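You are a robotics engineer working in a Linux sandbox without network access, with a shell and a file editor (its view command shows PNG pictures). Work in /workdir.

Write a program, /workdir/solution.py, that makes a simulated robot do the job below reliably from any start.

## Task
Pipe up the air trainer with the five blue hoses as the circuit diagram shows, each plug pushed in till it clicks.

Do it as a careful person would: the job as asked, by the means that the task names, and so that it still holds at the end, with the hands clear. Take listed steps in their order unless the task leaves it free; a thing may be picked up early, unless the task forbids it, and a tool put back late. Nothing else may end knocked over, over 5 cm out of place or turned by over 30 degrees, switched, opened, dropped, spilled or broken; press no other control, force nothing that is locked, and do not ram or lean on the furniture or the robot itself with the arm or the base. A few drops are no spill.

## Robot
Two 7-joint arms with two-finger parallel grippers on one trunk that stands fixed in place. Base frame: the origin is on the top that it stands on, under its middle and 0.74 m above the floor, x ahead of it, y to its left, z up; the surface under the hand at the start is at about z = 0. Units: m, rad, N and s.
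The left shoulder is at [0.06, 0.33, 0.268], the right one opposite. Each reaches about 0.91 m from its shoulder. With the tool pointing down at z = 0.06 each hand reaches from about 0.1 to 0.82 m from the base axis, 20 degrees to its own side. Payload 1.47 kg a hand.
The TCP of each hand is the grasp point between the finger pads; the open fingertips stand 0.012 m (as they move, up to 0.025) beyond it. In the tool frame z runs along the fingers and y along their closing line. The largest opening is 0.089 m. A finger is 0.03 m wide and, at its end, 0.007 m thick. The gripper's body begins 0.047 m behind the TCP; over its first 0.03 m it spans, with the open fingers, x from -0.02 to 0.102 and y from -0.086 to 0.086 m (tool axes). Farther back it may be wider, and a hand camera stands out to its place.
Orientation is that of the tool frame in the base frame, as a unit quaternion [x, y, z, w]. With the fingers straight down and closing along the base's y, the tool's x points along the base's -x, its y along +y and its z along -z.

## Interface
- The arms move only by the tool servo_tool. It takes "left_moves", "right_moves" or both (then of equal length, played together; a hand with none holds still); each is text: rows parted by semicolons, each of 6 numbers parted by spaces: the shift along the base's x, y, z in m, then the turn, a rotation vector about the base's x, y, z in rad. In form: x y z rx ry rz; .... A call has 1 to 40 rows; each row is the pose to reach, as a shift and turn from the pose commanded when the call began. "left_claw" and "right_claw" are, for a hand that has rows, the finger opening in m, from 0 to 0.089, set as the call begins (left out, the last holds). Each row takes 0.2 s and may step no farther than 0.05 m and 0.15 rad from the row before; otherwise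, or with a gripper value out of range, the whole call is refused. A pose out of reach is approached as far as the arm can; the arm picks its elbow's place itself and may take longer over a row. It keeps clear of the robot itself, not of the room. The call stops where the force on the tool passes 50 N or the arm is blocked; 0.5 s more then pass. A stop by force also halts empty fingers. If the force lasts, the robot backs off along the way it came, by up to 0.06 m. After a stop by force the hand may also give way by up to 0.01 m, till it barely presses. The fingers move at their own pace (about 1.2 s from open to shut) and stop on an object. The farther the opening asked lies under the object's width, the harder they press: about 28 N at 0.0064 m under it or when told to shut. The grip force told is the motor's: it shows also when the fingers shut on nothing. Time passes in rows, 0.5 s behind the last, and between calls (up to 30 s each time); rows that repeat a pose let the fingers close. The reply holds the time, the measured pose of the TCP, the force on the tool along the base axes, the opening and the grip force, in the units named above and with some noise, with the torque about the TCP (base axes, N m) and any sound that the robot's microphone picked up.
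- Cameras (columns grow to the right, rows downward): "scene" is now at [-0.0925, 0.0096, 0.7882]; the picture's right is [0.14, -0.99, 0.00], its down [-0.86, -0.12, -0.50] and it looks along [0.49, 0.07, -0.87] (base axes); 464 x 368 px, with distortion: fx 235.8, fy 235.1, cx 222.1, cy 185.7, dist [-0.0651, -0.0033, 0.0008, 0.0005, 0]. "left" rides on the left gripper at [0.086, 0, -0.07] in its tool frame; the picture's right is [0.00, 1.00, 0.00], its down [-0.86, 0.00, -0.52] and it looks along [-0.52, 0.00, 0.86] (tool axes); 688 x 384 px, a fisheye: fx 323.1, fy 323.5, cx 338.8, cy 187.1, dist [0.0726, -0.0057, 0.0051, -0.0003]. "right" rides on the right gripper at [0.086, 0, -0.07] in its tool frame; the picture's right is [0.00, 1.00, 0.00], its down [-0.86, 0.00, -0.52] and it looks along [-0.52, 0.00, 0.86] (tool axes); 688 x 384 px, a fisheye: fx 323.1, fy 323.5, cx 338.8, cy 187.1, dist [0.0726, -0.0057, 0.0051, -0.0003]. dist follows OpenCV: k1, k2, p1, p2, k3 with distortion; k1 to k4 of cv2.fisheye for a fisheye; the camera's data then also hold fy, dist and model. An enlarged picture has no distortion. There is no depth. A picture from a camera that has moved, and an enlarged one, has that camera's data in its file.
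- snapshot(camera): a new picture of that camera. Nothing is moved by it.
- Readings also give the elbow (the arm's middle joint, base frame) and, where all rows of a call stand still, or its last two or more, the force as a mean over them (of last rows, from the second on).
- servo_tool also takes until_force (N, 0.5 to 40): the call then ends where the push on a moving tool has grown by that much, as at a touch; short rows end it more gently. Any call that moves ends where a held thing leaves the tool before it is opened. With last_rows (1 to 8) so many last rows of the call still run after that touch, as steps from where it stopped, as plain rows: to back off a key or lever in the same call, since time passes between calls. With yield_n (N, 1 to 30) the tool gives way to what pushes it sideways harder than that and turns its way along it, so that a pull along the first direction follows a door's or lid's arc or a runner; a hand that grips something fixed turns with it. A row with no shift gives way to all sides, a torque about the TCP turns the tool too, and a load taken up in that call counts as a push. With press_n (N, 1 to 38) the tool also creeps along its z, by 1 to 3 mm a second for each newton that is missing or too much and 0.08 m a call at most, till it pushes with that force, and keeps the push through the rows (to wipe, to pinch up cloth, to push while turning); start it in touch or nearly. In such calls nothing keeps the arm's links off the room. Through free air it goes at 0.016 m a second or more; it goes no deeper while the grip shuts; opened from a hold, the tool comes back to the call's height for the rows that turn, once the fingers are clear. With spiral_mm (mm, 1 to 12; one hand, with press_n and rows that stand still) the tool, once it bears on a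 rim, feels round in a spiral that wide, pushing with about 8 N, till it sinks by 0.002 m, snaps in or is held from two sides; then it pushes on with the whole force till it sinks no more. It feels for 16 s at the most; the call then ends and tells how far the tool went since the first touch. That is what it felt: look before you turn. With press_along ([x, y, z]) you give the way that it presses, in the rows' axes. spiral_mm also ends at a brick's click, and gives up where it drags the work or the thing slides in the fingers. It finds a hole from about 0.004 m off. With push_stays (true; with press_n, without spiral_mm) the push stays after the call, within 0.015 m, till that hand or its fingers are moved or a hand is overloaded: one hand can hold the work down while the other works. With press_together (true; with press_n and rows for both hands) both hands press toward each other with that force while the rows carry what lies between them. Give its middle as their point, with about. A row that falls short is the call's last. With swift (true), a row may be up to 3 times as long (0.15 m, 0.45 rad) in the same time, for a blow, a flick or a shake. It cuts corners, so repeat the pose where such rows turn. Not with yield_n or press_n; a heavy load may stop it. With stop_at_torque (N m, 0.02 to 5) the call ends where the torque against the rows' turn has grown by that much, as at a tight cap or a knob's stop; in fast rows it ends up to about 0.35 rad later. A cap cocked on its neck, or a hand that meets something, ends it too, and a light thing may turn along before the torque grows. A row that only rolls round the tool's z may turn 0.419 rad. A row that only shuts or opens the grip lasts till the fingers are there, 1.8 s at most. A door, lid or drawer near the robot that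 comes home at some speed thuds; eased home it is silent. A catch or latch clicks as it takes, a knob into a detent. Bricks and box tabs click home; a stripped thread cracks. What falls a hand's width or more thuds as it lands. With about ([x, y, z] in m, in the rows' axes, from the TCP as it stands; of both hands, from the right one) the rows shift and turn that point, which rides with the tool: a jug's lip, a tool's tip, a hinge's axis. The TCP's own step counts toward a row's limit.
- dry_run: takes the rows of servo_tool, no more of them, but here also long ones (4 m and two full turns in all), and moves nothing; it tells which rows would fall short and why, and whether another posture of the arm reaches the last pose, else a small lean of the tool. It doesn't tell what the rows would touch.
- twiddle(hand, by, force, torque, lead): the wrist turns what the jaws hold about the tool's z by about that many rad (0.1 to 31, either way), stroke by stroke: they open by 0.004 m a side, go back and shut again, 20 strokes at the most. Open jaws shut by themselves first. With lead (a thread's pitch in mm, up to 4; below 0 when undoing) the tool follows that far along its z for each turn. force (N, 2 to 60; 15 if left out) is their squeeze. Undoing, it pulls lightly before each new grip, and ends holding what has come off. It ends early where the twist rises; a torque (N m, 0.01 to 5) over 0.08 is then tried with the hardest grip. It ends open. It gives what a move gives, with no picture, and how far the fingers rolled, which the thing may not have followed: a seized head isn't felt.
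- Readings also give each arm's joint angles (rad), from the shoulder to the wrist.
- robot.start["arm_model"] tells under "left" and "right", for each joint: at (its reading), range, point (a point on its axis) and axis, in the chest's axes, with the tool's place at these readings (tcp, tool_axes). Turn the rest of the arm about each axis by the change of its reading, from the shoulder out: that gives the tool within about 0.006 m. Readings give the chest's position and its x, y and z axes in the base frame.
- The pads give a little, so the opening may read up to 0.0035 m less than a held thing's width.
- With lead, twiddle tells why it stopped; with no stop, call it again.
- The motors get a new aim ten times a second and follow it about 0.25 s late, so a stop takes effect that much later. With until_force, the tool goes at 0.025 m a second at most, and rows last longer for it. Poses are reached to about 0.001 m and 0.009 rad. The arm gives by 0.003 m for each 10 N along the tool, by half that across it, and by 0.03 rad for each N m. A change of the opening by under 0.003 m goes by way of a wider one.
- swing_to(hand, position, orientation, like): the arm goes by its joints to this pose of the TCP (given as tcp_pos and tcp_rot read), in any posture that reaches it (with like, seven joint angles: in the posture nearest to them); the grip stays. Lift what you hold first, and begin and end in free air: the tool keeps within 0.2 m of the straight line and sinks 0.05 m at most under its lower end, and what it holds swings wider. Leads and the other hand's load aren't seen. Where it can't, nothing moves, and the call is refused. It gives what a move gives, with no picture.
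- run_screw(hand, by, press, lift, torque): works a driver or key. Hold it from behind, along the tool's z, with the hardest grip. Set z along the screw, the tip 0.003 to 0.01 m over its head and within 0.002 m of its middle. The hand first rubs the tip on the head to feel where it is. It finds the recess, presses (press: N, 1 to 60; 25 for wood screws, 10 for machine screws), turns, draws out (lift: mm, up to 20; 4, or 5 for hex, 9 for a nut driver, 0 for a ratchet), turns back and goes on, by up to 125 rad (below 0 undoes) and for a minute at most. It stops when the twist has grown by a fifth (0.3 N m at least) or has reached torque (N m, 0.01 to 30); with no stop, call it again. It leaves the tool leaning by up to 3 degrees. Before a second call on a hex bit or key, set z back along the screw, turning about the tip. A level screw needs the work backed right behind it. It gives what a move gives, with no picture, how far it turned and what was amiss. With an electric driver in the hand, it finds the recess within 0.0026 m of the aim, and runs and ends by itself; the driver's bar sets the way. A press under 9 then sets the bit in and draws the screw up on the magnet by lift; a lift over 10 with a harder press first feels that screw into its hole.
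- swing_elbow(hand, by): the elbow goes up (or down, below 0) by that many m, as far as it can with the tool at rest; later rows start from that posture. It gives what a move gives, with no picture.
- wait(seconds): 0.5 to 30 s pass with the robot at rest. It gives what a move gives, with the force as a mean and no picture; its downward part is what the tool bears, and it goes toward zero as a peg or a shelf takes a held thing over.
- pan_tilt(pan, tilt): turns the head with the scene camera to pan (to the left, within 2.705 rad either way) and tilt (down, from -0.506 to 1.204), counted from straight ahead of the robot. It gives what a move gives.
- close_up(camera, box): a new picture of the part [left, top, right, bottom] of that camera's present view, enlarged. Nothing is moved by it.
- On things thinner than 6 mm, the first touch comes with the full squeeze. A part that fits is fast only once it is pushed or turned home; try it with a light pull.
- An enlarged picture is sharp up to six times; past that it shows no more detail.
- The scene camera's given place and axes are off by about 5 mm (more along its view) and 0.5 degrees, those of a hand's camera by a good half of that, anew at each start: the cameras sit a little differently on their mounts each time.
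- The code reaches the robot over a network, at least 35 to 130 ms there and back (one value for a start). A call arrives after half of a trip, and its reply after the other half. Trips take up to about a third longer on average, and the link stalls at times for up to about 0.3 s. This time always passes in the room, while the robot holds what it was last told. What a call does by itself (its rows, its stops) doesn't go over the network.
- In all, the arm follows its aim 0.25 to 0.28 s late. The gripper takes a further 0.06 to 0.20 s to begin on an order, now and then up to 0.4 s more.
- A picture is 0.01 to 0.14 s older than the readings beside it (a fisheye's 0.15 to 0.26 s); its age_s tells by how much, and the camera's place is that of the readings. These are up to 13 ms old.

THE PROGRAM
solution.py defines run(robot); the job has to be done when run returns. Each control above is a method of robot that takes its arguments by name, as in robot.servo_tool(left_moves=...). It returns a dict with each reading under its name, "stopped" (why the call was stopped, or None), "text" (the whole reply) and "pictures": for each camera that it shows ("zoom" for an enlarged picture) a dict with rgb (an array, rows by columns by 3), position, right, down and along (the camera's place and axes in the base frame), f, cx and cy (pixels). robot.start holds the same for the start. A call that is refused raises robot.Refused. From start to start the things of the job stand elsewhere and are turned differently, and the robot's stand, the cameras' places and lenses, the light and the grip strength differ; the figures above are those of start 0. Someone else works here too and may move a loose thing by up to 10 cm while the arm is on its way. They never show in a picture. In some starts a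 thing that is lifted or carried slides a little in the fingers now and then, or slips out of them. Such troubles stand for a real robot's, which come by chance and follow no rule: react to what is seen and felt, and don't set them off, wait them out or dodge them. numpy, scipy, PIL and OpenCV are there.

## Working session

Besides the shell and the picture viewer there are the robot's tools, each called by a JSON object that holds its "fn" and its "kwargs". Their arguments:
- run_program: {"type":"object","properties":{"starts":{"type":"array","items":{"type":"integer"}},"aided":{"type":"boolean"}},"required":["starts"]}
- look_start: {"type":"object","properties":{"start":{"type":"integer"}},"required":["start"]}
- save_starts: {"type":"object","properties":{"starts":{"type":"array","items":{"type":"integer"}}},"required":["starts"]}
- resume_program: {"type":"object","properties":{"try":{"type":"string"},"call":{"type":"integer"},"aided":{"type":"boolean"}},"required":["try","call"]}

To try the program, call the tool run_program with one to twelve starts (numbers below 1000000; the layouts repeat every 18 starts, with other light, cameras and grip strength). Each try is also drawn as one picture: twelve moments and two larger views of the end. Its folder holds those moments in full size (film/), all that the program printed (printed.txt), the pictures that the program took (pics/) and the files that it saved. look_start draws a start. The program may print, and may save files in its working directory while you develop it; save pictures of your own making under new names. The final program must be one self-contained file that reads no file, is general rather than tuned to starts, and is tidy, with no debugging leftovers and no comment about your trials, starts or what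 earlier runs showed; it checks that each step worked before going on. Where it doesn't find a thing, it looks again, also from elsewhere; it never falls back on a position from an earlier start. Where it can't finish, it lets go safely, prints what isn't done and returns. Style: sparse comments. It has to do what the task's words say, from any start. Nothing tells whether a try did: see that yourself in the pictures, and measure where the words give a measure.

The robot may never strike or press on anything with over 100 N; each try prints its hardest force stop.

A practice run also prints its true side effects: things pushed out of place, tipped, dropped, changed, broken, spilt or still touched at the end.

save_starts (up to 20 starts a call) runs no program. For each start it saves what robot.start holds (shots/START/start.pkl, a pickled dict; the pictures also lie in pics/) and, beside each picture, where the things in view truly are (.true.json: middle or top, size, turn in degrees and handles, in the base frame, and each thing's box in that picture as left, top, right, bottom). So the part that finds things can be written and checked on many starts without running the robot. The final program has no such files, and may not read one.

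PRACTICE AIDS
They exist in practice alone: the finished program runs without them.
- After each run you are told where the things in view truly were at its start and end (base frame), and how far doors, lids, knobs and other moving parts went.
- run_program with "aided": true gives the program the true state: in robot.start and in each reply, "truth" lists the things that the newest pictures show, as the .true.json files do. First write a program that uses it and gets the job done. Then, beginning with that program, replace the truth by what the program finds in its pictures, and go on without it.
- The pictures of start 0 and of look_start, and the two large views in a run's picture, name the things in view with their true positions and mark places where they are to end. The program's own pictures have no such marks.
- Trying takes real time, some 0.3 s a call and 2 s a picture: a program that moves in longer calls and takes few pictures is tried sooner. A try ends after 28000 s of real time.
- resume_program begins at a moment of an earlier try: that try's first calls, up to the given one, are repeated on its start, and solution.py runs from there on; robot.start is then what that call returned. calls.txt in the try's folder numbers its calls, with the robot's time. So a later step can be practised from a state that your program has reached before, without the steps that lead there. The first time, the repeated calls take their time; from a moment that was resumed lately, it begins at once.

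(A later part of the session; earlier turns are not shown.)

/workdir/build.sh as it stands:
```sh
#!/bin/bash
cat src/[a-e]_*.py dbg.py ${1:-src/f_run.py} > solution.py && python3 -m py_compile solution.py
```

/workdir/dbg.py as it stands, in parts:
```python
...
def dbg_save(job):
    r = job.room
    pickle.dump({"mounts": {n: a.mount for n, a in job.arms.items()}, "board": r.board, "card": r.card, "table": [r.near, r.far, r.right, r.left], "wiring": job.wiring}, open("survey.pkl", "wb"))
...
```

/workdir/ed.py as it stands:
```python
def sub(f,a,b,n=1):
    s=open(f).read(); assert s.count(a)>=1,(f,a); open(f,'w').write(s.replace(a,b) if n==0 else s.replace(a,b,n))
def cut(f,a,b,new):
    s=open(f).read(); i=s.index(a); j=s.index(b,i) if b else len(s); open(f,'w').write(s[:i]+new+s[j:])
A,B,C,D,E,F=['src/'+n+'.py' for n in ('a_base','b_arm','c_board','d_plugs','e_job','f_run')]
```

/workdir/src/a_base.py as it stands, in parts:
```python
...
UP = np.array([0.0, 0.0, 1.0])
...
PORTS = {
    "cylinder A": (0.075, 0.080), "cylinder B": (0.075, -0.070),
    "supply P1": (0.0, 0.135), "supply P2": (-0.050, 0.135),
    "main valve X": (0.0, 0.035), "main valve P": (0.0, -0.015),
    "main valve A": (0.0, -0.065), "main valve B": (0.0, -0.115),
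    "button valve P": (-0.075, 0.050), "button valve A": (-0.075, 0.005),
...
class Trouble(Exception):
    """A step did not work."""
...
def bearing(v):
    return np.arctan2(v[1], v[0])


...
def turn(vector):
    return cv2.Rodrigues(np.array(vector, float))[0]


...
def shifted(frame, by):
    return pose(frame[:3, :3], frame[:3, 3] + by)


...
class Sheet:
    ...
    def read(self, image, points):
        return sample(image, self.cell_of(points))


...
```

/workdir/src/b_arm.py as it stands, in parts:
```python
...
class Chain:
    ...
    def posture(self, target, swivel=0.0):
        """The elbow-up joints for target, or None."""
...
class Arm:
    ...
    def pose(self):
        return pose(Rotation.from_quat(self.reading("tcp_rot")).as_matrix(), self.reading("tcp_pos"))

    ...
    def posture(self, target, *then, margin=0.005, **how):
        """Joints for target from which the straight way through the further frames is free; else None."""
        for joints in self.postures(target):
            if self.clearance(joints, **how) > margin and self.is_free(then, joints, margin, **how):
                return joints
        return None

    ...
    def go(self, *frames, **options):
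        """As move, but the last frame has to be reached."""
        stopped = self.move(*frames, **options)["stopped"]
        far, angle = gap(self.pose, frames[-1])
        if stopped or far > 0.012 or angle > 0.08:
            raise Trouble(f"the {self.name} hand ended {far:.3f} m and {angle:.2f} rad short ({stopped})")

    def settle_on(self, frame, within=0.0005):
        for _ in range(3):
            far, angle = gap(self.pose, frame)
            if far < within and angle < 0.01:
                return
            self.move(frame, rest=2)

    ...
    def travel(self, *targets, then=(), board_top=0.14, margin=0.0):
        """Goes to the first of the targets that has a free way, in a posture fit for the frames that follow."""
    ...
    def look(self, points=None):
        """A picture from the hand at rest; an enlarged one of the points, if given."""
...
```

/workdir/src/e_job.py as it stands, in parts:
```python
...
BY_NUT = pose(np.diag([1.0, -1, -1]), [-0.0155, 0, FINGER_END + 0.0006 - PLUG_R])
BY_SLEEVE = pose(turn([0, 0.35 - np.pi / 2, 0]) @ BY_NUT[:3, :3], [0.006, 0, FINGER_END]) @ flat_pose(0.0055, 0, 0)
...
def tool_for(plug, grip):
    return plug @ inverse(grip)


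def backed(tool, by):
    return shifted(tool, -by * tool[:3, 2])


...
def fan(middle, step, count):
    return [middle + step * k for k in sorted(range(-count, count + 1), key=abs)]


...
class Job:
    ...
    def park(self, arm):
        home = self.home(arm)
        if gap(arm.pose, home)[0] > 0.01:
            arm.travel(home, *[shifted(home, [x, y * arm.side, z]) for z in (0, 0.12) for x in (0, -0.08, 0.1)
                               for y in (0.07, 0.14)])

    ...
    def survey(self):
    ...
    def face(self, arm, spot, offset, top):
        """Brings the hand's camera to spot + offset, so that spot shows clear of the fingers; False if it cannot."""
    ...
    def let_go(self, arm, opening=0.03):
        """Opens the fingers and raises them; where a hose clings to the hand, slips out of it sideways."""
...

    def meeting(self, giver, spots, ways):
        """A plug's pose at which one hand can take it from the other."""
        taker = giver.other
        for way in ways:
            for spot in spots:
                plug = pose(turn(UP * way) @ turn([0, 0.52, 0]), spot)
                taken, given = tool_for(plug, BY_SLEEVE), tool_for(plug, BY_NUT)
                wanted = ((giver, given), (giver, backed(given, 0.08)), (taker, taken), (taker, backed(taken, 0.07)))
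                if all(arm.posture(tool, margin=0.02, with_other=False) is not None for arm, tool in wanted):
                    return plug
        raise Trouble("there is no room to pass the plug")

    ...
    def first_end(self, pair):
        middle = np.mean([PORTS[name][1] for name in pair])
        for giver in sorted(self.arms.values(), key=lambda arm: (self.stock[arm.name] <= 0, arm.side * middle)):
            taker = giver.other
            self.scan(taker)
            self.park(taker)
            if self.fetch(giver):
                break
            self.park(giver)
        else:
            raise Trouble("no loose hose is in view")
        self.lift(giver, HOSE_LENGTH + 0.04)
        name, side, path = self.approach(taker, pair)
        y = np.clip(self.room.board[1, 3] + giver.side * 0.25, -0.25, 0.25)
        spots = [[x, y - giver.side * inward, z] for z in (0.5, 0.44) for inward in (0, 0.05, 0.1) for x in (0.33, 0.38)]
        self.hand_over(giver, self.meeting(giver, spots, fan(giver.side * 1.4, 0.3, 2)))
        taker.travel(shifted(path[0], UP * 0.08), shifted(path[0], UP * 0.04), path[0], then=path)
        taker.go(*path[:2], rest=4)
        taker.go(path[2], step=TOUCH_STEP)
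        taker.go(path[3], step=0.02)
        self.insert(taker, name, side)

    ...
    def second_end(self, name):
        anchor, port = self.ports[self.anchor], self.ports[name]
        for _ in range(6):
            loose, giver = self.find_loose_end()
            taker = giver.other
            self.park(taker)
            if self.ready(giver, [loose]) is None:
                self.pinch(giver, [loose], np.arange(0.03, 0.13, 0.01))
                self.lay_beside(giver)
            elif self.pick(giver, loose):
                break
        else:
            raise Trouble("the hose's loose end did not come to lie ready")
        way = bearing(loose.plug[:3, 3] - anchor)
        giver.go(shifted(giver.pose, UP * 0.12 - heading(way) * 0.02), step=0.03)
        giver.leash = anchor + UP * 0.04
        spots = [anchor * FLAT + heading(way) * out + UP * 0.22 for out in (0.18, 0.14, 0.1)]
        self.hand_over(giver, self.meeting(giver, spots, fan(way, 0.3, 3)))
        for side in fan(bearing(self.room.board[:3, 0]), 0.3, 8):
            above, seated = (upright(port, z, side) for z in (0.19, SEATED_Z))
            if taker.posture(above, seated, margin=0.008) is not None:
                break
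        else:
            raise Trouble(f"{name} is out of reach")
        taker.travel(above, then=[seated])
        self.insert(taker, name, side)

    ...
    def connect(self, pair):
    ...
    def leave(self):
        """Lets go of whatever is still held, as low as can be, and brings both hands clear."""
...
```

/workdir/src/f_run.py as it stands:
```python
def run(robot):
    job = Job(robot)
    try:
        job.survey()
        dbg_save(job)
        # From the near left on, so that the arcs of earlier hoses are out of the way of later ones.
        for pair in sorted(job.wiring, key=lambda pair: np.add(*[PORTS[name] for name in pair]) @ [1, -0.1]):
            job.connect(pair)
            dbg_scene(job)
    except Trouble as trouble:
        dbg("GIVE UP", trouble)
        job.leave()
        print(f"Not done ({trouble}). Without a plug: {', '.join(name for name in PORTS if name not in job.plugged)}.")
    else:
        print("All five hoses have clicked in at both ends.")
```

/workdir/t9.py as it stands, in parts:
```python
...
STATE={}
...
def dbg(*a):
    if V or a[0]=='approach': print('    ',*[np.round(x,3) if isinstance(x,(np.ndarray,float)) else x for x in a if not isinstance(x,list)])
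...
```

```bash
cd /workdir && python3 - <<'E'
exec(open('ed.py').read())
cut(E,'    def meeting(self','        for _ in range(3):\n            plug = giver.pose @ BY_NUT','''    def meet(self, giver, spots, ways):
        """Brings the giver's plug to one of the spots, and the other hand behind it."""
        taker = giver.other
        for way, spot in itertools.product(ways, spots):
            plug = pose(turn(UP * way) @ turn([0, 0.52, 0]), spot)
            taken, given = tool_for(plug, BY_SLEEVE), tool_for(plug, BY_NUT)
            paths = {giver: [given, backed(given, 0.08)], taker: [backed(taken, 0.07), taken]}
            if all(arm.posture(*path, margin=0.02, with_other=False) is not None for arm, path in paths.items()):
                with contextlib.suppress(NoWay):
                    for arm, path in paths.items():
                        arm.travel(path[0])
                    return
        raise Trouble("there is no room to pass the plug")

    def hand_over(self, giver, spots, ways):
        taker = giver.other
        self.meet(giver, spots, ways)
''')
sub(E,'self.hand_over(giver, self.meeting(giver, spots, fan(giver.side * 1.4, 0.3, 2)))','self.hand_over(giver, spots, fan(giver.side * 1.4, 0.3, 2))')
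sub(E,'self.hand_over(giver, self.meeting(giver, spots, fan(way, 0.3, 3)))','self.hand_over(giver, spots, fan(way, 0.3, 3))')
E
cat > exp5.py <<'E'
def dbg_views(job, tag):
    mid = job.room.board[:3, 3] + UP * 0.05
    yaw = bearing(job.room.board[:3, 0])
    views = []
    for arm in job.arms.values():
        for dx, dy, top in ((-0.07, 0.13, 0.0), (0.11, 0.11, np.pi), (0.0, 0.0, arm.side * 1.57)):
            if job.face(arm, mid, turn(UP * yaw) @ [dx, dy * arm.side, 0.3], yaw + top):
                v = arm.look(); views.append((v.picture, pose(v.axes, v.eye)))
        job.park(arm)
    t = [x for x in STATE.get("truth") or [] if "hose" in x["name"]]
    dbg("views", tag, len(views))
    pickle.dump({"views": views, "board": job.room.board, "plugged": set(job.plugged), "anchor": job.anchor, "wiring": job.wiring, "truth": t}, open(f"views_{tag}.pkl", "wb"))
class Dropped(Exception): pass
def run(robot):
    job = Job(robot)
    rng = np.random.default_rng(int(abs(robot.start["left_tcp_pos"][0]) * 1e4))
    last = rng.choice([2, 3, 4, 4])
    try:
        job.survey(); dbg_save(job)
        for k, pair in enumerate(sorted(job.wiring, key=lambda pair: np.add(*[PORTS[name] for name in pair]) @ [1, -0.1])):
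            if k == last:
                keep = job.insert
                def insert(arm, name, side):
                    if job.anchor is None: return keep(arm, name, side)
                    arm.go(shifted(arm.pose, [*rng.uniform(-0.04, 0.04, 2), -rng.uniform(0, 0.07)]))
                    job.let_go(arm); job.park(arm); raise Dropped
                job.insert = insert
            job.connect(pair)
            if k == last - 1: dbg_views(job, k)
    except Dropped:
        dbg_views(job, "drop")
    except Trouble as trouble:
        dbg("GIVE UP", trouble); job.leave(); dbg_views(job, "fail")
E
./build.sh exp5.py; python3 t9.py 33 34 | tail -3
```

```text
     approach left supply P1 1.1 0.28 0.0 0.07
     approach right main valve A -1.2 0.28 0.0 0.07
     approach right cylinder B -0.8 0.28 0.0 0.07
```

{"fn": "run_program", "kwargs": {"starts": [4,17,12,3,14,23,6,11,15,19,26,27], "aided": true}}

```text
start 4: the program ran to its end; ended at 1139 s after 545 calls; force stops 0; side effects: none; picture: runs/027_start4/film.png
truly, at the start (base frame, m): air hose middle [0.408, 0.445, 0.003]; hose plug middle [0.308, 0.419, 0.006], turned -83.0 degrees; hose plug middle [0.304, 0.456, 0.006], turned -86.0 degrees; air hose middle [0.366, 0.394, 0.004]; hose plug middle [0.274, 0.344, 0.006], turned 109.0 degrees; hose plug middle [0.263, 0.378, 0.006], turned -69.0 degrees; air hose middle [0.234, -0.582, 0.004]; hose plug middle [0.14, -0.611, 0.006], turned 112.0 degrees; hose plug middle [0.127, -0.578, 0.006], turned -68.0 degrees; air hose middle [0.314, -0.533, 0.003]; hose plug middle [0.226, -0.59, 0.006], turned 114.0 degrees; hose plug middle [0.212, -0.557, 0.006], turned -67.0 degrees; air hose middle [0.491, -0.488, 0.003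]; hose plug middle [0.5, -0.384, 0.006], turned -15.0 degrees; hose plug middle [0.535, -0.393, 0.006], turned 165.0 degrees; circuit diagram middle [0.551, -0.126, 0.133], turned -95.0 degrees
truly, at the end (base frame, m): air hose middle [0.277, -0.501, 0.006]; hose plug middle [0.442, -0.452, 0.005], turned 115.0 degrees; hose plug middle [0.148, -0.605, 0.006], turned 99.0 degrees; air hose middle [0.344, -0.166, 0.063]; hose plug middle [0.291, -0.153, 0.066], turned -69.0 degrees; hose plug middle [0.318, -0.077, 0.025], turned -45.0 degrees; air hose middle [0.246, 0.013, 0.073]; hose plug middle [0.205, -0.045, 0.066], turned -144.0 degrees; hose plug middle [0.221, 0.042, 0.066], turned 66.0 degrees; air hose middle [0.225, -0.043, 0.071]; hose plug middle [0.281, -0.053, 0.067], turned 100.0 degrees; hose plug middle [0.209, -0.09, 0.066], turned 156.0 degrees; air hose middle [0.272, -0.047, 0.105]; hose plug middle [0.286, -0.103, 0.066], turned -52.0 degrees; hose plug middle [0.271, 0.047, 0.066], turned -123.0 degrees; red air button middle [0.211, -0.155, 0.052], slid to -0.0 (shut 0.0, open 0.003)
truly, parts that move: red air button slides from 0 (shut) to 3 (open) mm: -0 at the start, -0 to -0 on the way, -0 at the end
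supply P1 - main valve P: the right hand ended 0.167 m and 0.01 rad short (stopped in row 10 (right hand): the held thing left the tool; the commanded pose is now the measured one)
supply P1 - main valve P: the left arm was stopped (stopped (left hand): the arm was blocked (forearm on something outside); the commanded pose is now the measured one)
cylinder A - main valve A: the plug did not click into main valve A

start 17: the program ran to its end; ended at 957 s after 480 calls; force stops 0; side effects: none; picture: runs/027_start17/film.png
truly, at the start (base frame, m): air hose middle [0.335, 0.557, 0.003]; hose plug middle [0.241, 0.513, 0.006], turned -76.0 degrees; hose plug middle [0.231, 0.547, 0.006], turned -75.0 degrees; air hose middle [0.253, 0.492, 0.003]; hose plug middle [0.168, 0.49, 0.006], turned 113.0 degrees; hose plug middle [0.154, 0.523, 0.006], turned -66.0 degrees; air hose middle [0.228, -0.409, 0.003]; hose plug middle [0.131, -0.447, 0.006], turned 101.0 degrees; hose plug middle [0.124, -0.411, 0.006], turned -79.0 degrees; air hose middle [0.369, -0.532, 0.003]; hose plug middle [0.277, -0.58, 0.006], turned 107.0 degrees; hose plug middle [0.266, -0.545, 0.006], turned -73.0 degrees; air hose middle [0.475, -0.406, 0.003]; hose plug middle [0.456, -0.304, 0.006], turned 1.0 degrees; hose plug middle [0.492, -0.303, 0.006], turned -180.0 degrees; circuit diagram middle [0.504, 0.006, 0.133], turned -88.0 degrees
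truly, at the end (base frame, m): air hose middle [0.287, -0.109, 0.044]; hose plug middle [0.199, -0.108, 0.066], turned -63.0 degrees; hose plug middle [0.387, -0.024, 0.005], turned -98.0 degrees; air hose middle [0.436, 0.369, 0.003]; hose plug middle [0.361, 0.428, 0.006], turned 40.0 degrees; hose plug middle [0.333, 0.311, 0.006], turned 81.0 degrees; air hose middle [0.217, 0.033, 0.091]; hose plug middle [0.195, -0.059, 0.066], turned -144.0 degrees; hose plug middle [0.184, 0.091, 0.066], turned 52.0 degrees; air hose middle [0.074, 0.063, 0.107]; hose plug middle [0.115, 0.0, 0.066], turned -142.0 degrees; hose plug middle [0.134, 0.087, 0.066], turned 101.0 degrees; air hose middle [0.127, 0.018, 0.109]; hose plug middle [0.119, -0.045, 0.066], turned -144.0 degrees; hose plug middle [0.191, -0.009, 0.066], turned 63.0 degrees
truly, parts that move: red air button slides from 0 (shut) to 3 (open) mm: -0 at the start, -0 to -0 on the way, -0 at the end

start 12: the program ran to its end; ended at 737 s after 367 calls; force stops 0; side effects: none; picture: runs/027_start12/film.png
truly, at the start (base frame, m): air hose middle [0.463, 0.453, 0.003]; hose plug middle [0.359, 0.461, 0.006], turned 76.0 degrees; hose plug middle [0.368, 0.496, 0.006], turned -105.0 degrees; air hose middle [0.37, 0.394, 0.003]; hose plug middle [0.269, 0.419, 0.006], turned 67.0 degrees; hose plug middle [0.283, 0.452, 0.006], turned -114.0 degrees; air hose middle [0.291, -0.494, 0.005]; hose plug middle [0.186, -0.515, 0.006], turned -88.0 degrees; hose plug middle [0.194, -0.436, 0.006], turned -111.0 degrees; air hose middle [0.281, -0.531, 0.003]; hose plug middle [0.211, -0.605, 0.006], turned 121.0 degrees; hose plug middle [0.178, -0.568, 0.006], turned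 -61.0 degrees; air hose middle [0.569, -0.502, 0.003]; hose plug middle [0.504, -0.421, 0.006], turned 29.0 degrees; hose plug middle [0.535, -0.404, 0.006], turned -151.0 degrees; air trainer middle [0.327, -0.03, 0.029], turned -105.0 degrees
truly, at the end (base frame, m): air hose middle [0.464, 0.458, 0.003]; hose plug middle [0.359, 0.461, 0.006], turned -112.0 degrees; hose plug middle [0.368, 0.496, 0.006], turned -104.0 degrees; air hose middle [0.37, 0.394, 0.003]; hose plug middle [0.269, 0.419, 0.006], turned 67.0 degrees; hose plug middle [0.283, 0.452, 0.006], turned -114.0 degrees; air hose middle [0.393, 0.062, 0.059]; hose plug middle [0.363, 0.101, 0.066], turned -132.0 degrees; hose plug middle [0.352, -0.042, 0.049], turned 79.0 degrees; air hose middle [0.273, 0.052, 0.111]; hose plug middle [0.256, -0.005, 0.066], turned 162.0 degrees; hose plug middle [0.336, 0.005, 0.067], turned 69.0 degrees; air hose middle [0.271, 0.111, 0.075]; hose plug middle [0.314, 0.114, 0.066], turned 46.0 degrees; hose plug middle [0.268, 0.038, 0.066], turned 100.0 degrees
truly, parts that move: red air button slides from 0 (shut) to 3 (open) mm: -0 at the start, -0 to -0 on the way, -0 at the end
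main valve X - button valve A: the right hand ended 0.010 m and 0.02 rad short (stopped in row 2 (right hand): the force on the tool changed by as much as was asked (hand on the other arm); the commanded pose now lies on the row's line, as far along as the tool got)

start 3: the program ran to its end; ended at 1196 s after 582 calls; force stops 0; side effects: none; picture: runs/027_start3/film.png
truly, at the start (base frame, m): air hose middle [0.277, 0.558, 0.003]; hose plug middle [0.173, 0.568, 0.006], turned 75.0 degrees; hose plug middle [0.183, 0.603, 0.006], turned -106.0 degrees; air hose middle [0.383, 0.511, 0.004]; hose plug middle [0.279, 0.511, 0.006], turned 80.0 degrees; hose plug middle [0.285, 0.547, 0.006], turned 63.0 degrees; air hose middle [0.262, -0.314, 0.003]; hose plug middle [0.177, -0.374, 0.006], turned 116.0 degrees; hose plug middle [0.162, -0.342, 0.006], turned -64.0 degrees; air hose middle [0.366, -0.457, 0.003]; hose plug middle [0.262, -0.451, 0.006], turned 77.0 degrees; hose plug middle [0.27, -0.416, 0.006], turned -103.0 degrees; air hose middle [0.565, -0.358, 0.003]; hose plug middle [0.533, -0.259, 0.006], turned 8.0 degrees; hose plug middle [0.569, -0.254, 0.006], turned -172.0 degrees; air trainer middle [0.302, -0.006, 0.029], turned -88.0 degrees
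truly, at the end (base frame, m): air hose middle [0.308, -0.131, 0.046]; hose plug middle [0.379, -0.073, 0.066], turned 123.0 degrees; hose plug middle [0.179, -0.154, 0.008], turned -177.0 degrees; air hose middle [0.326, 0.025, 0.089]; hose plug middle [0.373, 0.077, 0.066], turned -148.0 degrees; hose plug middle [0.304, -0.071, 0.066], turned -62.0 degrees; air hose middle [0.311, 0.053, 0.076]; hose plug middle [0.296, 0.129, 0.066], turned 44.0 degrees; hose plug middle [0.302, -0.021, 0.066], turned 92.0 degrees; air hose middle [0.241, 0.045, 0.105]; hose plug middle [0.3, 0.029, 0.066], turned 81.0 degrees; hose plug middle [0.226, -0.004, 0.067], turned 155.0 degrees; air hose middle [0.232, 0.043, 0.082]; hose plug middle [0.246, 0.127, 0.066], turned 39.0 degrees; hose plug middle [0.225, 0.041, 0.066], turned 153.0 degrees
truly, parts that move: red air button slides from 0 (shut) to 3 (open) mm: -0 at the start, -0 to -0 on the way, -0 at the end

start 14: the program ran to its end; ended at 865 s after 445 calls; force stops 0; side effects: none; picture: runs/027_start14/film.png
truly, at the start (base frame, m): air hose middle [0.337, 0.362, 0.003]; hose plug middle [0.239, 0.397, 0.006], turned 61.0 degrees; hose plug middle [0.257, 0.428, 0.006], turned -119.0 degrees; air hose middle [0.517, 0.363, 0.003]; hose plug middle [0.414, 0.343, 0.007], turned -140.0 degrees; hose plug middle [0.414, 0.38, 0.006], turned -90.0 degrees; air hose middle [0.334, -0.597, 0.004]; hose plug middle [0.23, -0.619, 0.006], turned 86.0 degrees; hose plug middle [0.232, -0.583, 0.006], turned -94.0 degrees; air hose middle [0.415, -0.616, 0.003]; hose plug middle [0.331, -0.676, 0.006], turned 116.0 degrees; hose plug middle [0.315, -0.643, 0.006], turned -63.0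 degrees; air hose middle [0.546, -0.438, 0.003]; hose plug middle [0.513, -0.339, 0.006], turned 9.0 degrees; hose plug middle [0.548, -0.333, 0.006], turned -172.0 degrees; circuit diagram middle [0.616, -0.058, 0.133], turned -89.0 degrees
truly, at the end (base frame, m): air hose middle [0.337, 0.362, 0.003]; hose plug middle [0.239, 0.397, 0.006], turned 61.0 degrees; hose plug middle [0.257, 0.428, 0.006], turned -119.0 degrees; air hose middle [0.399, -0.138, 0.045]; hose plug middle [0.483, -0.02, 0.006], turned -85.0 degrees; hose plug middle [0.311, -0.205, 0.066], turned -63.0 degrees; air hose middle [0.325, -0.069, 0.088]; hose plug middle [0.307, -0.155, 0.066], turned -121.0 degrees; hose plug middle [0.296, -0.006, 0.066], turned 149.0 degrees; air hose middle [0.244, -0.091, 0.081]; hose plug middle [0.246, -0.009, 0.066], turned 45.0 degrees; hose plug middle [0.227, -0.096, 0.066], turned 156.0 degrees; air hose middle [0.238, -0.078, 0.107]; hose plug middle [0.23, -0.141, 0.066], turned -147.0 degrees; hose plug middle [0.303, -0.105, 0.066], turned 92.0 degrees; red air button middle [0.231, -0.206, 0.052], slid to -0.0 (shut 0.0, open 0.003)
truly, parts that move: red air button slides from 0 (shut) to 3 (open) mm: -0 at the start, -0 to -0 on the way, -0 at the end
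main valve X - button valve A: the right hand ended 0.179 m and 0.02 rad short (stopped in row 10 (right hand): the held thing left the tool; the commanded pose is now the measured one)

start 23: the program ran to its end; ended at 780 s after 390 calls; force stops 0; side effects: none; picture: runs/027_start23/film.png
truly, at the start (base frame, m): air hose middle [0.438, 0.543, 0.003]; hose plug middle [0.335, 0.527, 0.006], turned 89.0 degrees; hose plug middle [0.335, 0.563, 0.006], turned -91.0 degrees; air hose middle [0.421, 0.468, 0.003]; hose plug middle [0.32, 0.444, 0.006], turned 94.0 degrees; hose plug middle [0.318, 0.48, 0.006], turned -86.0 degrees; air hose middle [0.233, -0.552, 0.003]; hose plug middle [0.13, -0.538, 0.006], turned 72.0 degrees; hose plug middle [0.141, -0.503, 0.006], turned -108.0 degrees; air hose middle [0.415, -0.599, 0.002]; hose plug middle [0.315, -0.585, 0.006], turned 80.0 degrees; hose plug middle [0.32, -0.548, 0.006], turned 72.0 degrees; air hose middle [0.52, -0.367, 0.003]; hose plug middle [0.497, -0.265, 0.006], turned 3.0 degrees; hose plug middle [0.533, -0.264, 0.006], turned -178.0 degrees; circuit diagram middle [0.56, -0.001, 0.133], turned -91.0 degrees
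truly, at the end (base frame, m): air hose middle [0.438, 0.543, 0.003]; hose plug middle [0.335, 0.527, 0.006], turned 89.0 degrees; air hose middle [0.421, 0.468, 0.003]; air hose middle [0.209, 0.016, 0.08]; hose plug middle [0.178, -0.024, 0.066], turned -45.0 degrees; hose plug middle [0.259, -0.018, 0.066], turned -106.0 degrees; air hose middle [0.316, 0.069, 0.056]; hose plug middle [0.289, 0.078, 0.066], turned -129.0 degrees; hose plug middle [0.24, 0.014, 0.052], turned -16.0 degrees; air hose middle [0.206, 0.088, 0.072]; hose plug middle [0.192, 0.019, 0.066], turned -76.0 degrees; hose plug middle [0.241, 0.092, 0.066], turned -129.0 degrees
truly, parts that move: red air button slides from 0 (shut) to 3 (open) mm: -0 at the start, -0 to -0 on the way, -0 at the end

start 6: the program ran to its end; ended at 1139 s after 571 calls; force stops 0; side effects: none; picture: runs/027_start6/film.png
truly, at the start (base frame, m): air hose middle [0.319, 0.478, 0.003]; hose plug middle [0.222, 0.439, 0.006], turned 102.0 degrees; air hose middle [0.443, 0.41, 0.003]; hose plug middle [0.345, 0.374, 0.006], turned 100.0 degrees; hose plug middle [0.338, 0.41, 0.006], turned -80.0 degrees; air hose middle [0.312, -0.506, 0.005]; hose plug middle [0.194, -0.5, 0.006], turned 81.0 degrees; hose plug middle [0.235, -0.456, 0.006], turned 78.0 degrees; air hose middle [0.347, -0.524, 0.003]; hose plug middle [0.263, -0.584, 0.006], turned 115.0 degrees; hose plug middle [0.247, -0.552, 0.006], turned 106.0 degrees; air hose middle [0.534, -0.491, 0.003]; hose plug middle [0.525, -0.387, 0.006], turned -5.0 degrees; hose plug middle [0.561, -0.39, 0.006], turned 175.0 degrees; circuit diagram middle [0.613, -0.082, 0.133], turned -89.0 degrees; air trainer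 middle [0.285, -0.053, 0.029], turned -87.0 degrees
truly, at the end (base frame, m): air hose middle [0.39, -0.172, 0.057]; hose plug middle [0.325, -0.176, 0.024], turned -146.0 degrees; hose plug middle [0.364, -0.119, 0.066], turned 117.0 degrees; air hose middle [0.31, -0.024, 0.092]; hose plug middle [0.357, 0.031, 0.066], turned -149.0 degrees; hose plug middle [0.289, -0.117, 0.066], turned -63.0 degrees; air hose middle [0.26, 0.009, 0.101]; hose plug middle [0.286, -0.067, 0.066], turned -28.0 degrees; hose plug middle [0.279, 0.082, 0.066], turned -115.0 degrees; air hose middle [0.218, -0.005, 0.081]; hose plug middle [0.229, 0.08, 0.066], turned 39.0 degrees; hose plug middle [0.208, -0.006, 0.066], turned 155.0 degrees; air hose middle [0.222, -0.006, 0.102]; hose plug middle [0.284, -0.018, 0.066], turned 81.0 degrees; hose plug middle [0.21, -0.051, 0.066], turned 180.0 degrees
truly, parts that move: red air button slides from 0 (shut) to 3 (open) mm: -0 at the start, -0 to -0 on the way, -0 at the end
supply P1 - main valve P: the right arm was stopped (stopped (right hand): the held thing left the tool; the commanded pose is now the measured one)

start 11: the program ran to its end; ended at 1186 s after 567 calls; force stops 0; side effects: none; picture: runs/027_start11/film.png
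truly, at the start (base frame, m): air hose middle [0.23, 0.491, 0.003]; hose plug middle [0.128, 0.516, 0.006], turned 67.0 degrees; hose plug middle [0.143, 0.549, 0.006], turned -114.0 degrees; air hose middle [0.331, 0.431, 0.004]; hose plug middle [0.228, 0.442, 0.006], turned 74.0 degrees; hose plug middle [0.238, 0.476, 0.006], turned 54.0 degrees; air hose middle [0.285, -0.386, 0.003]; hose plug middle [0.191, -0.432, 0.006], turned 106.0 degrees; hose plug middle [0.181, -0.397, 0.006], turned -74.0 degrees; air hose middle [0.3, -0.544, 0.003]; hose plug middle [0.202, -0.51, 0.006], turned 61.0 degrees; hose plug middle [0.219, -0.479, 0.006], turned -119.0 degrees; air hose middle [0.503, -0.399, 0.003]; hose plug middle [0.521, -0.296, 0.006], turned -20.0 degrees; hose plug middle [0.555, -0.308, 0.006], turned 160.0 degrees; circuit diagram middle [0.557, -0.013, 0.133], turned -88.0 degrees
truly, at the end (base frame, m): air hose middle [0.207, -0.154, 0.047]; hose plug middle [0.275, -0.11, 0.066], turned -51.0 degrees; hose plug middle [0.105, -0.129, 0.024], turned -52.0 degrees; air hose middle [0.284, -0.058, 0.086]; hose plug middle [0.326, 0.031, 0.066], turned -49.0 degrees; hose plug middle [0.206, -0.08, 0.066], turned 140.0 degrees; air hose middle [0.236, 0.024, 0.104]; hose plug middle [0.274, 0.108, 0.066], turned 46.0 degrees; hose plug middle [0.223, -0.033, 0.066], turned 131.0 degrees; air hose middle [0.188, 0.053, 0.086]; hose plug middle [0.24, 0.014, 0.066], turned 69.0 degrees; hose plug middle [0.159, 0.011, 0.066], turned 130.0 degrees; air hose middle [0.191, 0.126, 0.075]; hose plug middle [0.227, 0.125, 0.066], turned 40.0 degrees; hose plug middle [0.174, 0.054, 0.066], turned 102.0 degrees
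truly, parts that move: red air button slides from 0 (shut) to 3 (open) mm: -0 at the start, -0 to -0 on the way, -0 at the end

start 15: the program ran to its end; ended at 650 s after 326 calls; force stops 0; side effects: none; picture: runs/027_start15/film.png
truly, at the start (base frame, m): air hose middle [0.461, 0.488, 0.003]; hose plug middle [0.357, 0.475, 0.006], turned 88.0 degrees; hose plug middle [0.359, 0.511, 0.006], turned -93.0 degrees; air hose middle [0.388, 0.414, 0.003]; hose plug middle [0.285, 0.428, 0.006], turned 73.0 degrees; hose plug middle [0.296, 0.462, 0.006], turned -107.0 degrees; air hose middle [0.332, -0.484, 0.003]; hose plug middle [0.23, -0.505, 0.006], turned 91.0 degrees; hose plug middle [0.229, -0.469, 0.006], turned -89.0 degrees; air hose middle [0.394, -0.571, 0.003]; hose plug middle [0.29, -0.571, 0.006], turned 80.0 degrees; hose plug middle [0.296, -0.535, 0.006], turned -100.0 degrees; air hose middle [0.479, -0.363, 0.003]; hose plug middle [0.448, -0.263, 0.006], turned 8.0 degrees; hose plug middle [0.484, -0.259, 0.006], turned -173.0 degrees; circuit diagram middle [0.553, 0.06, 0.133], turned -89.0 degrees
truly, at the end (base frame, m): air hose middle [0.461, 0.488, 0.003]; hose plug middle [0.357, 0.475, 0.006], turned 88.0 degrees; hose plug middle [0.359, 0.511, 0.006], turned -93.0 degrees; air hose middle [0.388, 0.414, 0.003]; hose plug middle [0.285, 0.428, 0.006], turned 73.0 degrees; hose plug middle [0.296, 0.462, 0.006], turned -107.0 degrees; air hose middle [0.217, 0.01, 0.086]; hose plug middle [0.261, 0.024, 0.066], turned 75.0 degrees; hose plug middle [0.192, -0.019, 0.066], turned 162.0 degrees; air hose middle [0.205, 0.076, 0.074]; hose plug middle [0.184, 0.025, 0.067], turned -79.0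 degrees; hose plug middle [0.193, 0.113, 0.066], turned 45.0 degrees; air hose middle [0.289, 0.101, 0.071]; hose plug middle [0.229, 0.02, 0.031], turned 132.0 degrees; hose plug middle [0.242, 0.123, 0.066], turned 52.0 degrees
truly, parts that move: red air button slides from 0 (shut) to 3 (open) mm: -0 at the start, -0 to -0 on the way, -0 at the end

start 19: the program crashed; ended at 967 s after 467 calls; force stops 0; side effects: none; picture: runs/027_start19/film.png
truly, at the start (base frame, m): air hose middle [0.349, 0.512, 0.003]; hose plug middle [0.245, 0.52, 0.006], turned 75.0 degrees; hose plug middle [0.254, 0.555, 0.006], turned -105.0 degrees; air hose middle [0.425, 0.447, 0.003]; hose plug middle [0.324, 0.424, 0.006], turned 93.0 degrees; hose plug middle [0.322, 0.461, 0.006], turned -88.0 degrees; air hose middle [0.239, -0.537, 0.007]; hose plug middle [0.135, -0.531, 0.006], turned 72.0 degrees; hose plug middle [0.146, -0.497, 0.006], turned -107.0 degrees; air hose middle [0.303, -0.553, 0.003]; hose plug middle [0.206, -0.514, 0.006], turned 57.0 degrees; hose plug middle [0.225, -0.483, 0.006], turned -123.0 degrees; air hose middle [0.496, -0.352, 0.003]; hose plug middle [0.466, -0.252, 0.006], turned 7.0 degrees; hose plug middle [0.502, -0.248, 0.006], turned -173.0 degrees; circuit diagram middle [0.553, 0.002, 0.133], turned -92.0 degrees
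truly, at the end (base frame, m): air hose middle [0.349, 0.512, 0.003]; hose plug middle [0.245, 0.52, 0.006], turned 76.0 degrees; hose plug middle [0.254, 0.555, 0.006], turned -105.0 degrees; air hose middle [0.256, 0.037, 0.099]; hose plug middle [0.319, 0.062, 0.066], turned -168.0 degrees; hose plug middle [0.201, -0.051, 0.066], turned -46.0 degrees; air hose middle [0.261, 0.058, 0.087]; hose plug middle [0.266, 0.138, 0.066], turned -139.0 degrees; air hose middle [0.18, 0.093, 0.121]; air hose middle [0.22, 0.126, 0.089]; red air button middle [0.127, -0.021, 0.052], slid to -0.0 (shut 0.0, open 0.003); air trainer middle [0.222, 0.01, 0.029], turned -109.0 degrees; circuit diagram middle [0.553, 0.002, 0.133], turned -92.0 degrees
truly, parts that move: red air button slides from 0 (shut) to 3 (open) mm: -0 at the start, -0 to -0 on the way, -0 at the end
lve A: the right hand ended 0.221 m and 0.02 rad short (stopped in row 8 (right hand): the held thing left the tool; the commanded pose is now the measured one)
Traceback (most recent call last):
  File "solution.py", line 1445, in run
    if k == last - 1: dbg_views(job, k)
                      ~~~~~~~~~^^^^^^^^
  File "solution.py", line 1423, in dbg_views
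    if job.face(arm, mid, turn(UP * yaw) @ [dx, dy * arm.side, 0.3], yaw + top):
       ~~~~~~~~^^^^^^^^^^^^^^^^^^^^^^^^^^^^^^^^^^^^^^^^^^^^^^^^^^^^^^^^^^^^^^^^
  File "solution.py", line 960, in face
    arm.travel(*tools, margin=0.02)
    ~~~~~~~~~~^^^^^^^^^^^^^^^^^^^^^
  File "solution.py", line 506, in travel
    if stops and self.follow(stops, target):
                 ~~~~~~~~~~~^^^^^^^^^^^^^^^
  File "solution.py", line 495, in follow
    if not self.swing(frame, joints):
           ~~~~~~~~~~^^^^^^^^^^^^^^^
  File "solution.py", line 450, in swing
    raise Trouble(f"the {self.name} arm was stopped ({reply['stopped']})")
<run_path>.Trouble: the left arm was stopped (stopped (left hand): the arm was blocked (forearm on something outside); the commanded pose is now the measured one)

During handling of the above exception, another exception occurred:

Traceback (most recent call last):
  File "solution.py", line 1449, in run
    dbg("GIVE UP", trouble); job.leave(); dbg_views(job, "fail")
                                          ~~~~~~~~~^^^^^^^^^^^^^
  File "solution.py", line 1423, in dbg_views
    if job.face(arm, mid, turn(UP * yaw) @ [dx, dy * arm.side, 0.3], yaw + top):
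       ~~~~~~~~^^^^^^^^^^^^^^^^^^^^^^^^^^^^^^^^^^^^^^^^^^^^^^^^^^^^^^^^^^^^^^^^
  File "solution.py", line 960, in face
    arm.travel(*tools, margin=0.02)
    ~~~~~~~~~~^^^^^^^^^^^^^^^^^^^^^
  File "solution.py", line 506, in travel
    if stops and self.follow(stops, target):
                 ~~~~~~~~~~~^^^^^^^^^^^^^^^
  File "solution.py", line 495, in follow
    if not self.swing(frame, joints):
           ~~~~~~~~~~^^^^^^^^^^^^^^^
  File "solution.py", line 450, in swing
    raise Trouble(f"the {self.name} arm was stopped ({reply['stopped']})")
<run_path>.Trouble: the left arm was stopped (stopped (left hand): the arm was blocked (forearm on something outside); the commanded pose is now the measured one)

start 26: the program ran to its end; ended at 926 s after 447 calls; force stops 1, the hardest at 50 N; side effects: none; picture: runs/027_start26/film.png
truly, at the start (base frame, m): air hose middle [0.397, 0.512, 0.003]; hose plug middle [0.293, 0.511, 0.006], turned -101.0 degrees; hose plug middle [0.299, 0.547, 0.006], turned -100.0 degrees; air hose middle [0.25, 0.499, 0.003]; air hose middle [0.232, -0.457, 0.003]; hose plug middle [0.13, -0.475, 0.006], turned 90.0 degrees; hose plug middle [0.13, -0.439, 0.006], turned -90.0 degrees; air hose middle [0.377, -0.591, 0.003]; hose plug middle [0.273, -0.588, 0.006], turned 78.0 degrees; hose plug middle [0.281, -0.552, 0.006], turned 79.0 degrees; air hose middle [0.433, -0.411, 0.003]; hose plug middle [0.441, -0.307, 0.006], turned -15.0 degrees; hose plug middle [0.476, -0.316, 0.006], turned 165.0 degrees; circuit diagram middle [0.503, 0.025, 0.133], turned -85.0 degrees; air trainer middle [0.219, 0.036, 0.029], turned -82.0 degrees; red air button middle [0.147, -0.034, 0.052], slid to -0.0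 (shut 0.0, open 0.003)
truly, at the end (base frame, m): air hose middle [0.286, 0.062, 0.061]; hose plug middle [0.227, -0.029, 0.067], turned 124.0 degrees; hose plug middle [0.293, 0.212, 0.028], turned 171.0 degrees; air hose middle [0.25, 0.498, 0.003]; hose plug middle [0.166, 0.489, 0.006], turned 118.0 degrees; air hose middle [0.225, 0.098, 0.08]; hose plug middle [0.22, 0.021, 0.066], turned -82.0 degrees; hose plug middle [0.2, 0.17, 0.067], turned 40.0 degrees; air hose middle [0.192, 0.075, 0.09]; hose plug middle [0.214, 0.071, 0.066], turned 64.0 degrees; hose plug middle [0.144, 0.031, 0.066], turned 161.0 degrees; air hose middle [0.146, 0.075, 0.082]; hose plug middle [0.151, 0.163, 0.066], turned 45.0 degrees; hose plug middle [0.138, 0.076, 0.066], turned -175.0 degrees
truly, parts that move: red air button slides from 0 (shut) to 3 (open) mm: -0 at the start, -0 to -0 on the way, -0 at the end

start 27: the program ran to its end; ended at 1203 s after 587 calls; force stops 0; side effects: none; picture: runs/027_start27/film.png
truly, at the start (base frame, m): air hose middle [0.385, 0.603, 0.003]; hose plug middle [0.288, 0.565, 0.006], turned 102.0 degrees; hose plug middle [0.281, 0.6, 0.006], turned -78.0 degrees; air hose middle [0.325, 0.514, 0.003]; hose plug middle [0.221, 0.51, 0.006], turned 82.0 degrees; hose plug middle [0.226, 0.546, 0.006], turned -98.0 degrees; air hose middle [0.243, -0.445, 0.008]; hose plug middle [0.139, -0.432, 0.006], turned 70.0 degrees; hose plug middle [0.151, -0.398, 0.006], turned 71.0 degrees; air hose middle [0.326, -0.414, 0.003]; hose plug middle [0.234, -0.462, 0.006], turned 107.0 degrees; hose plug middle [0.223, -0.428, 0.006], turned -77.0 degrees; air hose middle [0.54, -0.346, 0.003];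 hose plug middle [0.512, -0.246, 0.006], turned 6.0 degrees; hose plug middle [0.548, -0.242, 0.006], turned -174.0 degrees; circuit diagram middle [0.55, 0.012, 0.133], turned -93.0 degrees
truly, at the end (base frame, m): air hose middle [0.318, -0.09, 0.057]; hose plug middle [0.299, -0.034, 0.066], turned -64.0 degrees; hose plug middle [0.243, -0.094, 0.024], turned 36.0 degrees; air hose middle [0.271, 0.077, 0.083]; hose plug middle [0.326, 0.114, 0.066], turned 142.0 degrees; hose plug middle [0.226, -0.015, 0.066], turned -68.0 degrees; air hose middle [0.189, 0.126, 0.107]; hose plug middle [0.244, 0.083, 0.066], turned -111.0 degrees; hose plug middle [0.165, 0.067, 0.066], turned -42.0 degrees; air hose middle [0.263, 0.107, 0.08]; hose plug middle [0.235, 0.034, 0.066], turned -100.0 degrees; hose plug middle [0.262, 0.181, 0.066], turned 34.0 degrees; air hose middle [0.22, 0.157, 0.078]; hose plug middle [0.173, 0.111, 0.066], turned -100.0 degrees; hose plug middle [0.213, 0.19, 0.067], turned 35.0 degrees
truly, parts that move: red air button slides from 0 (shut) to 3 (open) mm: -0 at the start, -0 to -0 on the way, -0 at the end
cylinder A - main valve A: the left hand ended 0.007 m and 0.02 rad short (stopped in row 2 (left hand): the force on the tool changed by as much as was asked (hand on the other arm); the commanded pose now lies on the row's line, as far along as the tool got)
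cylinder A - main valve A: the left hand ended 0.008 m and 0.02 rad short (stopped in row 2 (left hand): the force on the tool changed by as much as was asked (hand on the other arm); the commanded pose now lies on the row's line, as far along as the tool got)
```

```bash
cd /workdir; ls; wc -l src/*.py dbg.py; cat build.sh; cat lg.sh
```

```text
__pycache__
build.sh
dbg.py
e1.py
ed.py
exp.py
exp2.py
exp3.py
exp4.py
exp5.py
geo.py
hand.py
lg.sh
lib0.py
mkres.sh
mock.sh
mont.py
pic.py
pics
runs
shots
show.py
sim0.py
solution.py
src
start0
survey.py
t1.py
t10.py
t11.py
t2.py
t3.py
t4.py
t5.py
t6.py
t7.py
t8.py
t9.py
tmp
  212 src/a_base.py
  309 src/b_arm.py
  158 src/c_board.py
  138 src/d_plugs.py
  556 src/e_job.py
   15 src/f_run.py
   43 dbg.py
 1431 total
#!/bin/bash
cat src/[a-e]_*.py dbg.py ${1:-src/f_run.py} > solution.py && python3 -m py_compile solution.py
#!/bin/bash
# lg.sh run : compact log
grep -vE "held hover|pushed|picked|taken|force on the tool changed|survey" runs/$1/log.txt | sed -E 's/\(\(?\[/[/g; s/(0\.[0-9]{3})[0-9]/\1/g; s/\)\)?//g; s/true rel. fit:/T/' | cut -c1-${2:-150}
```

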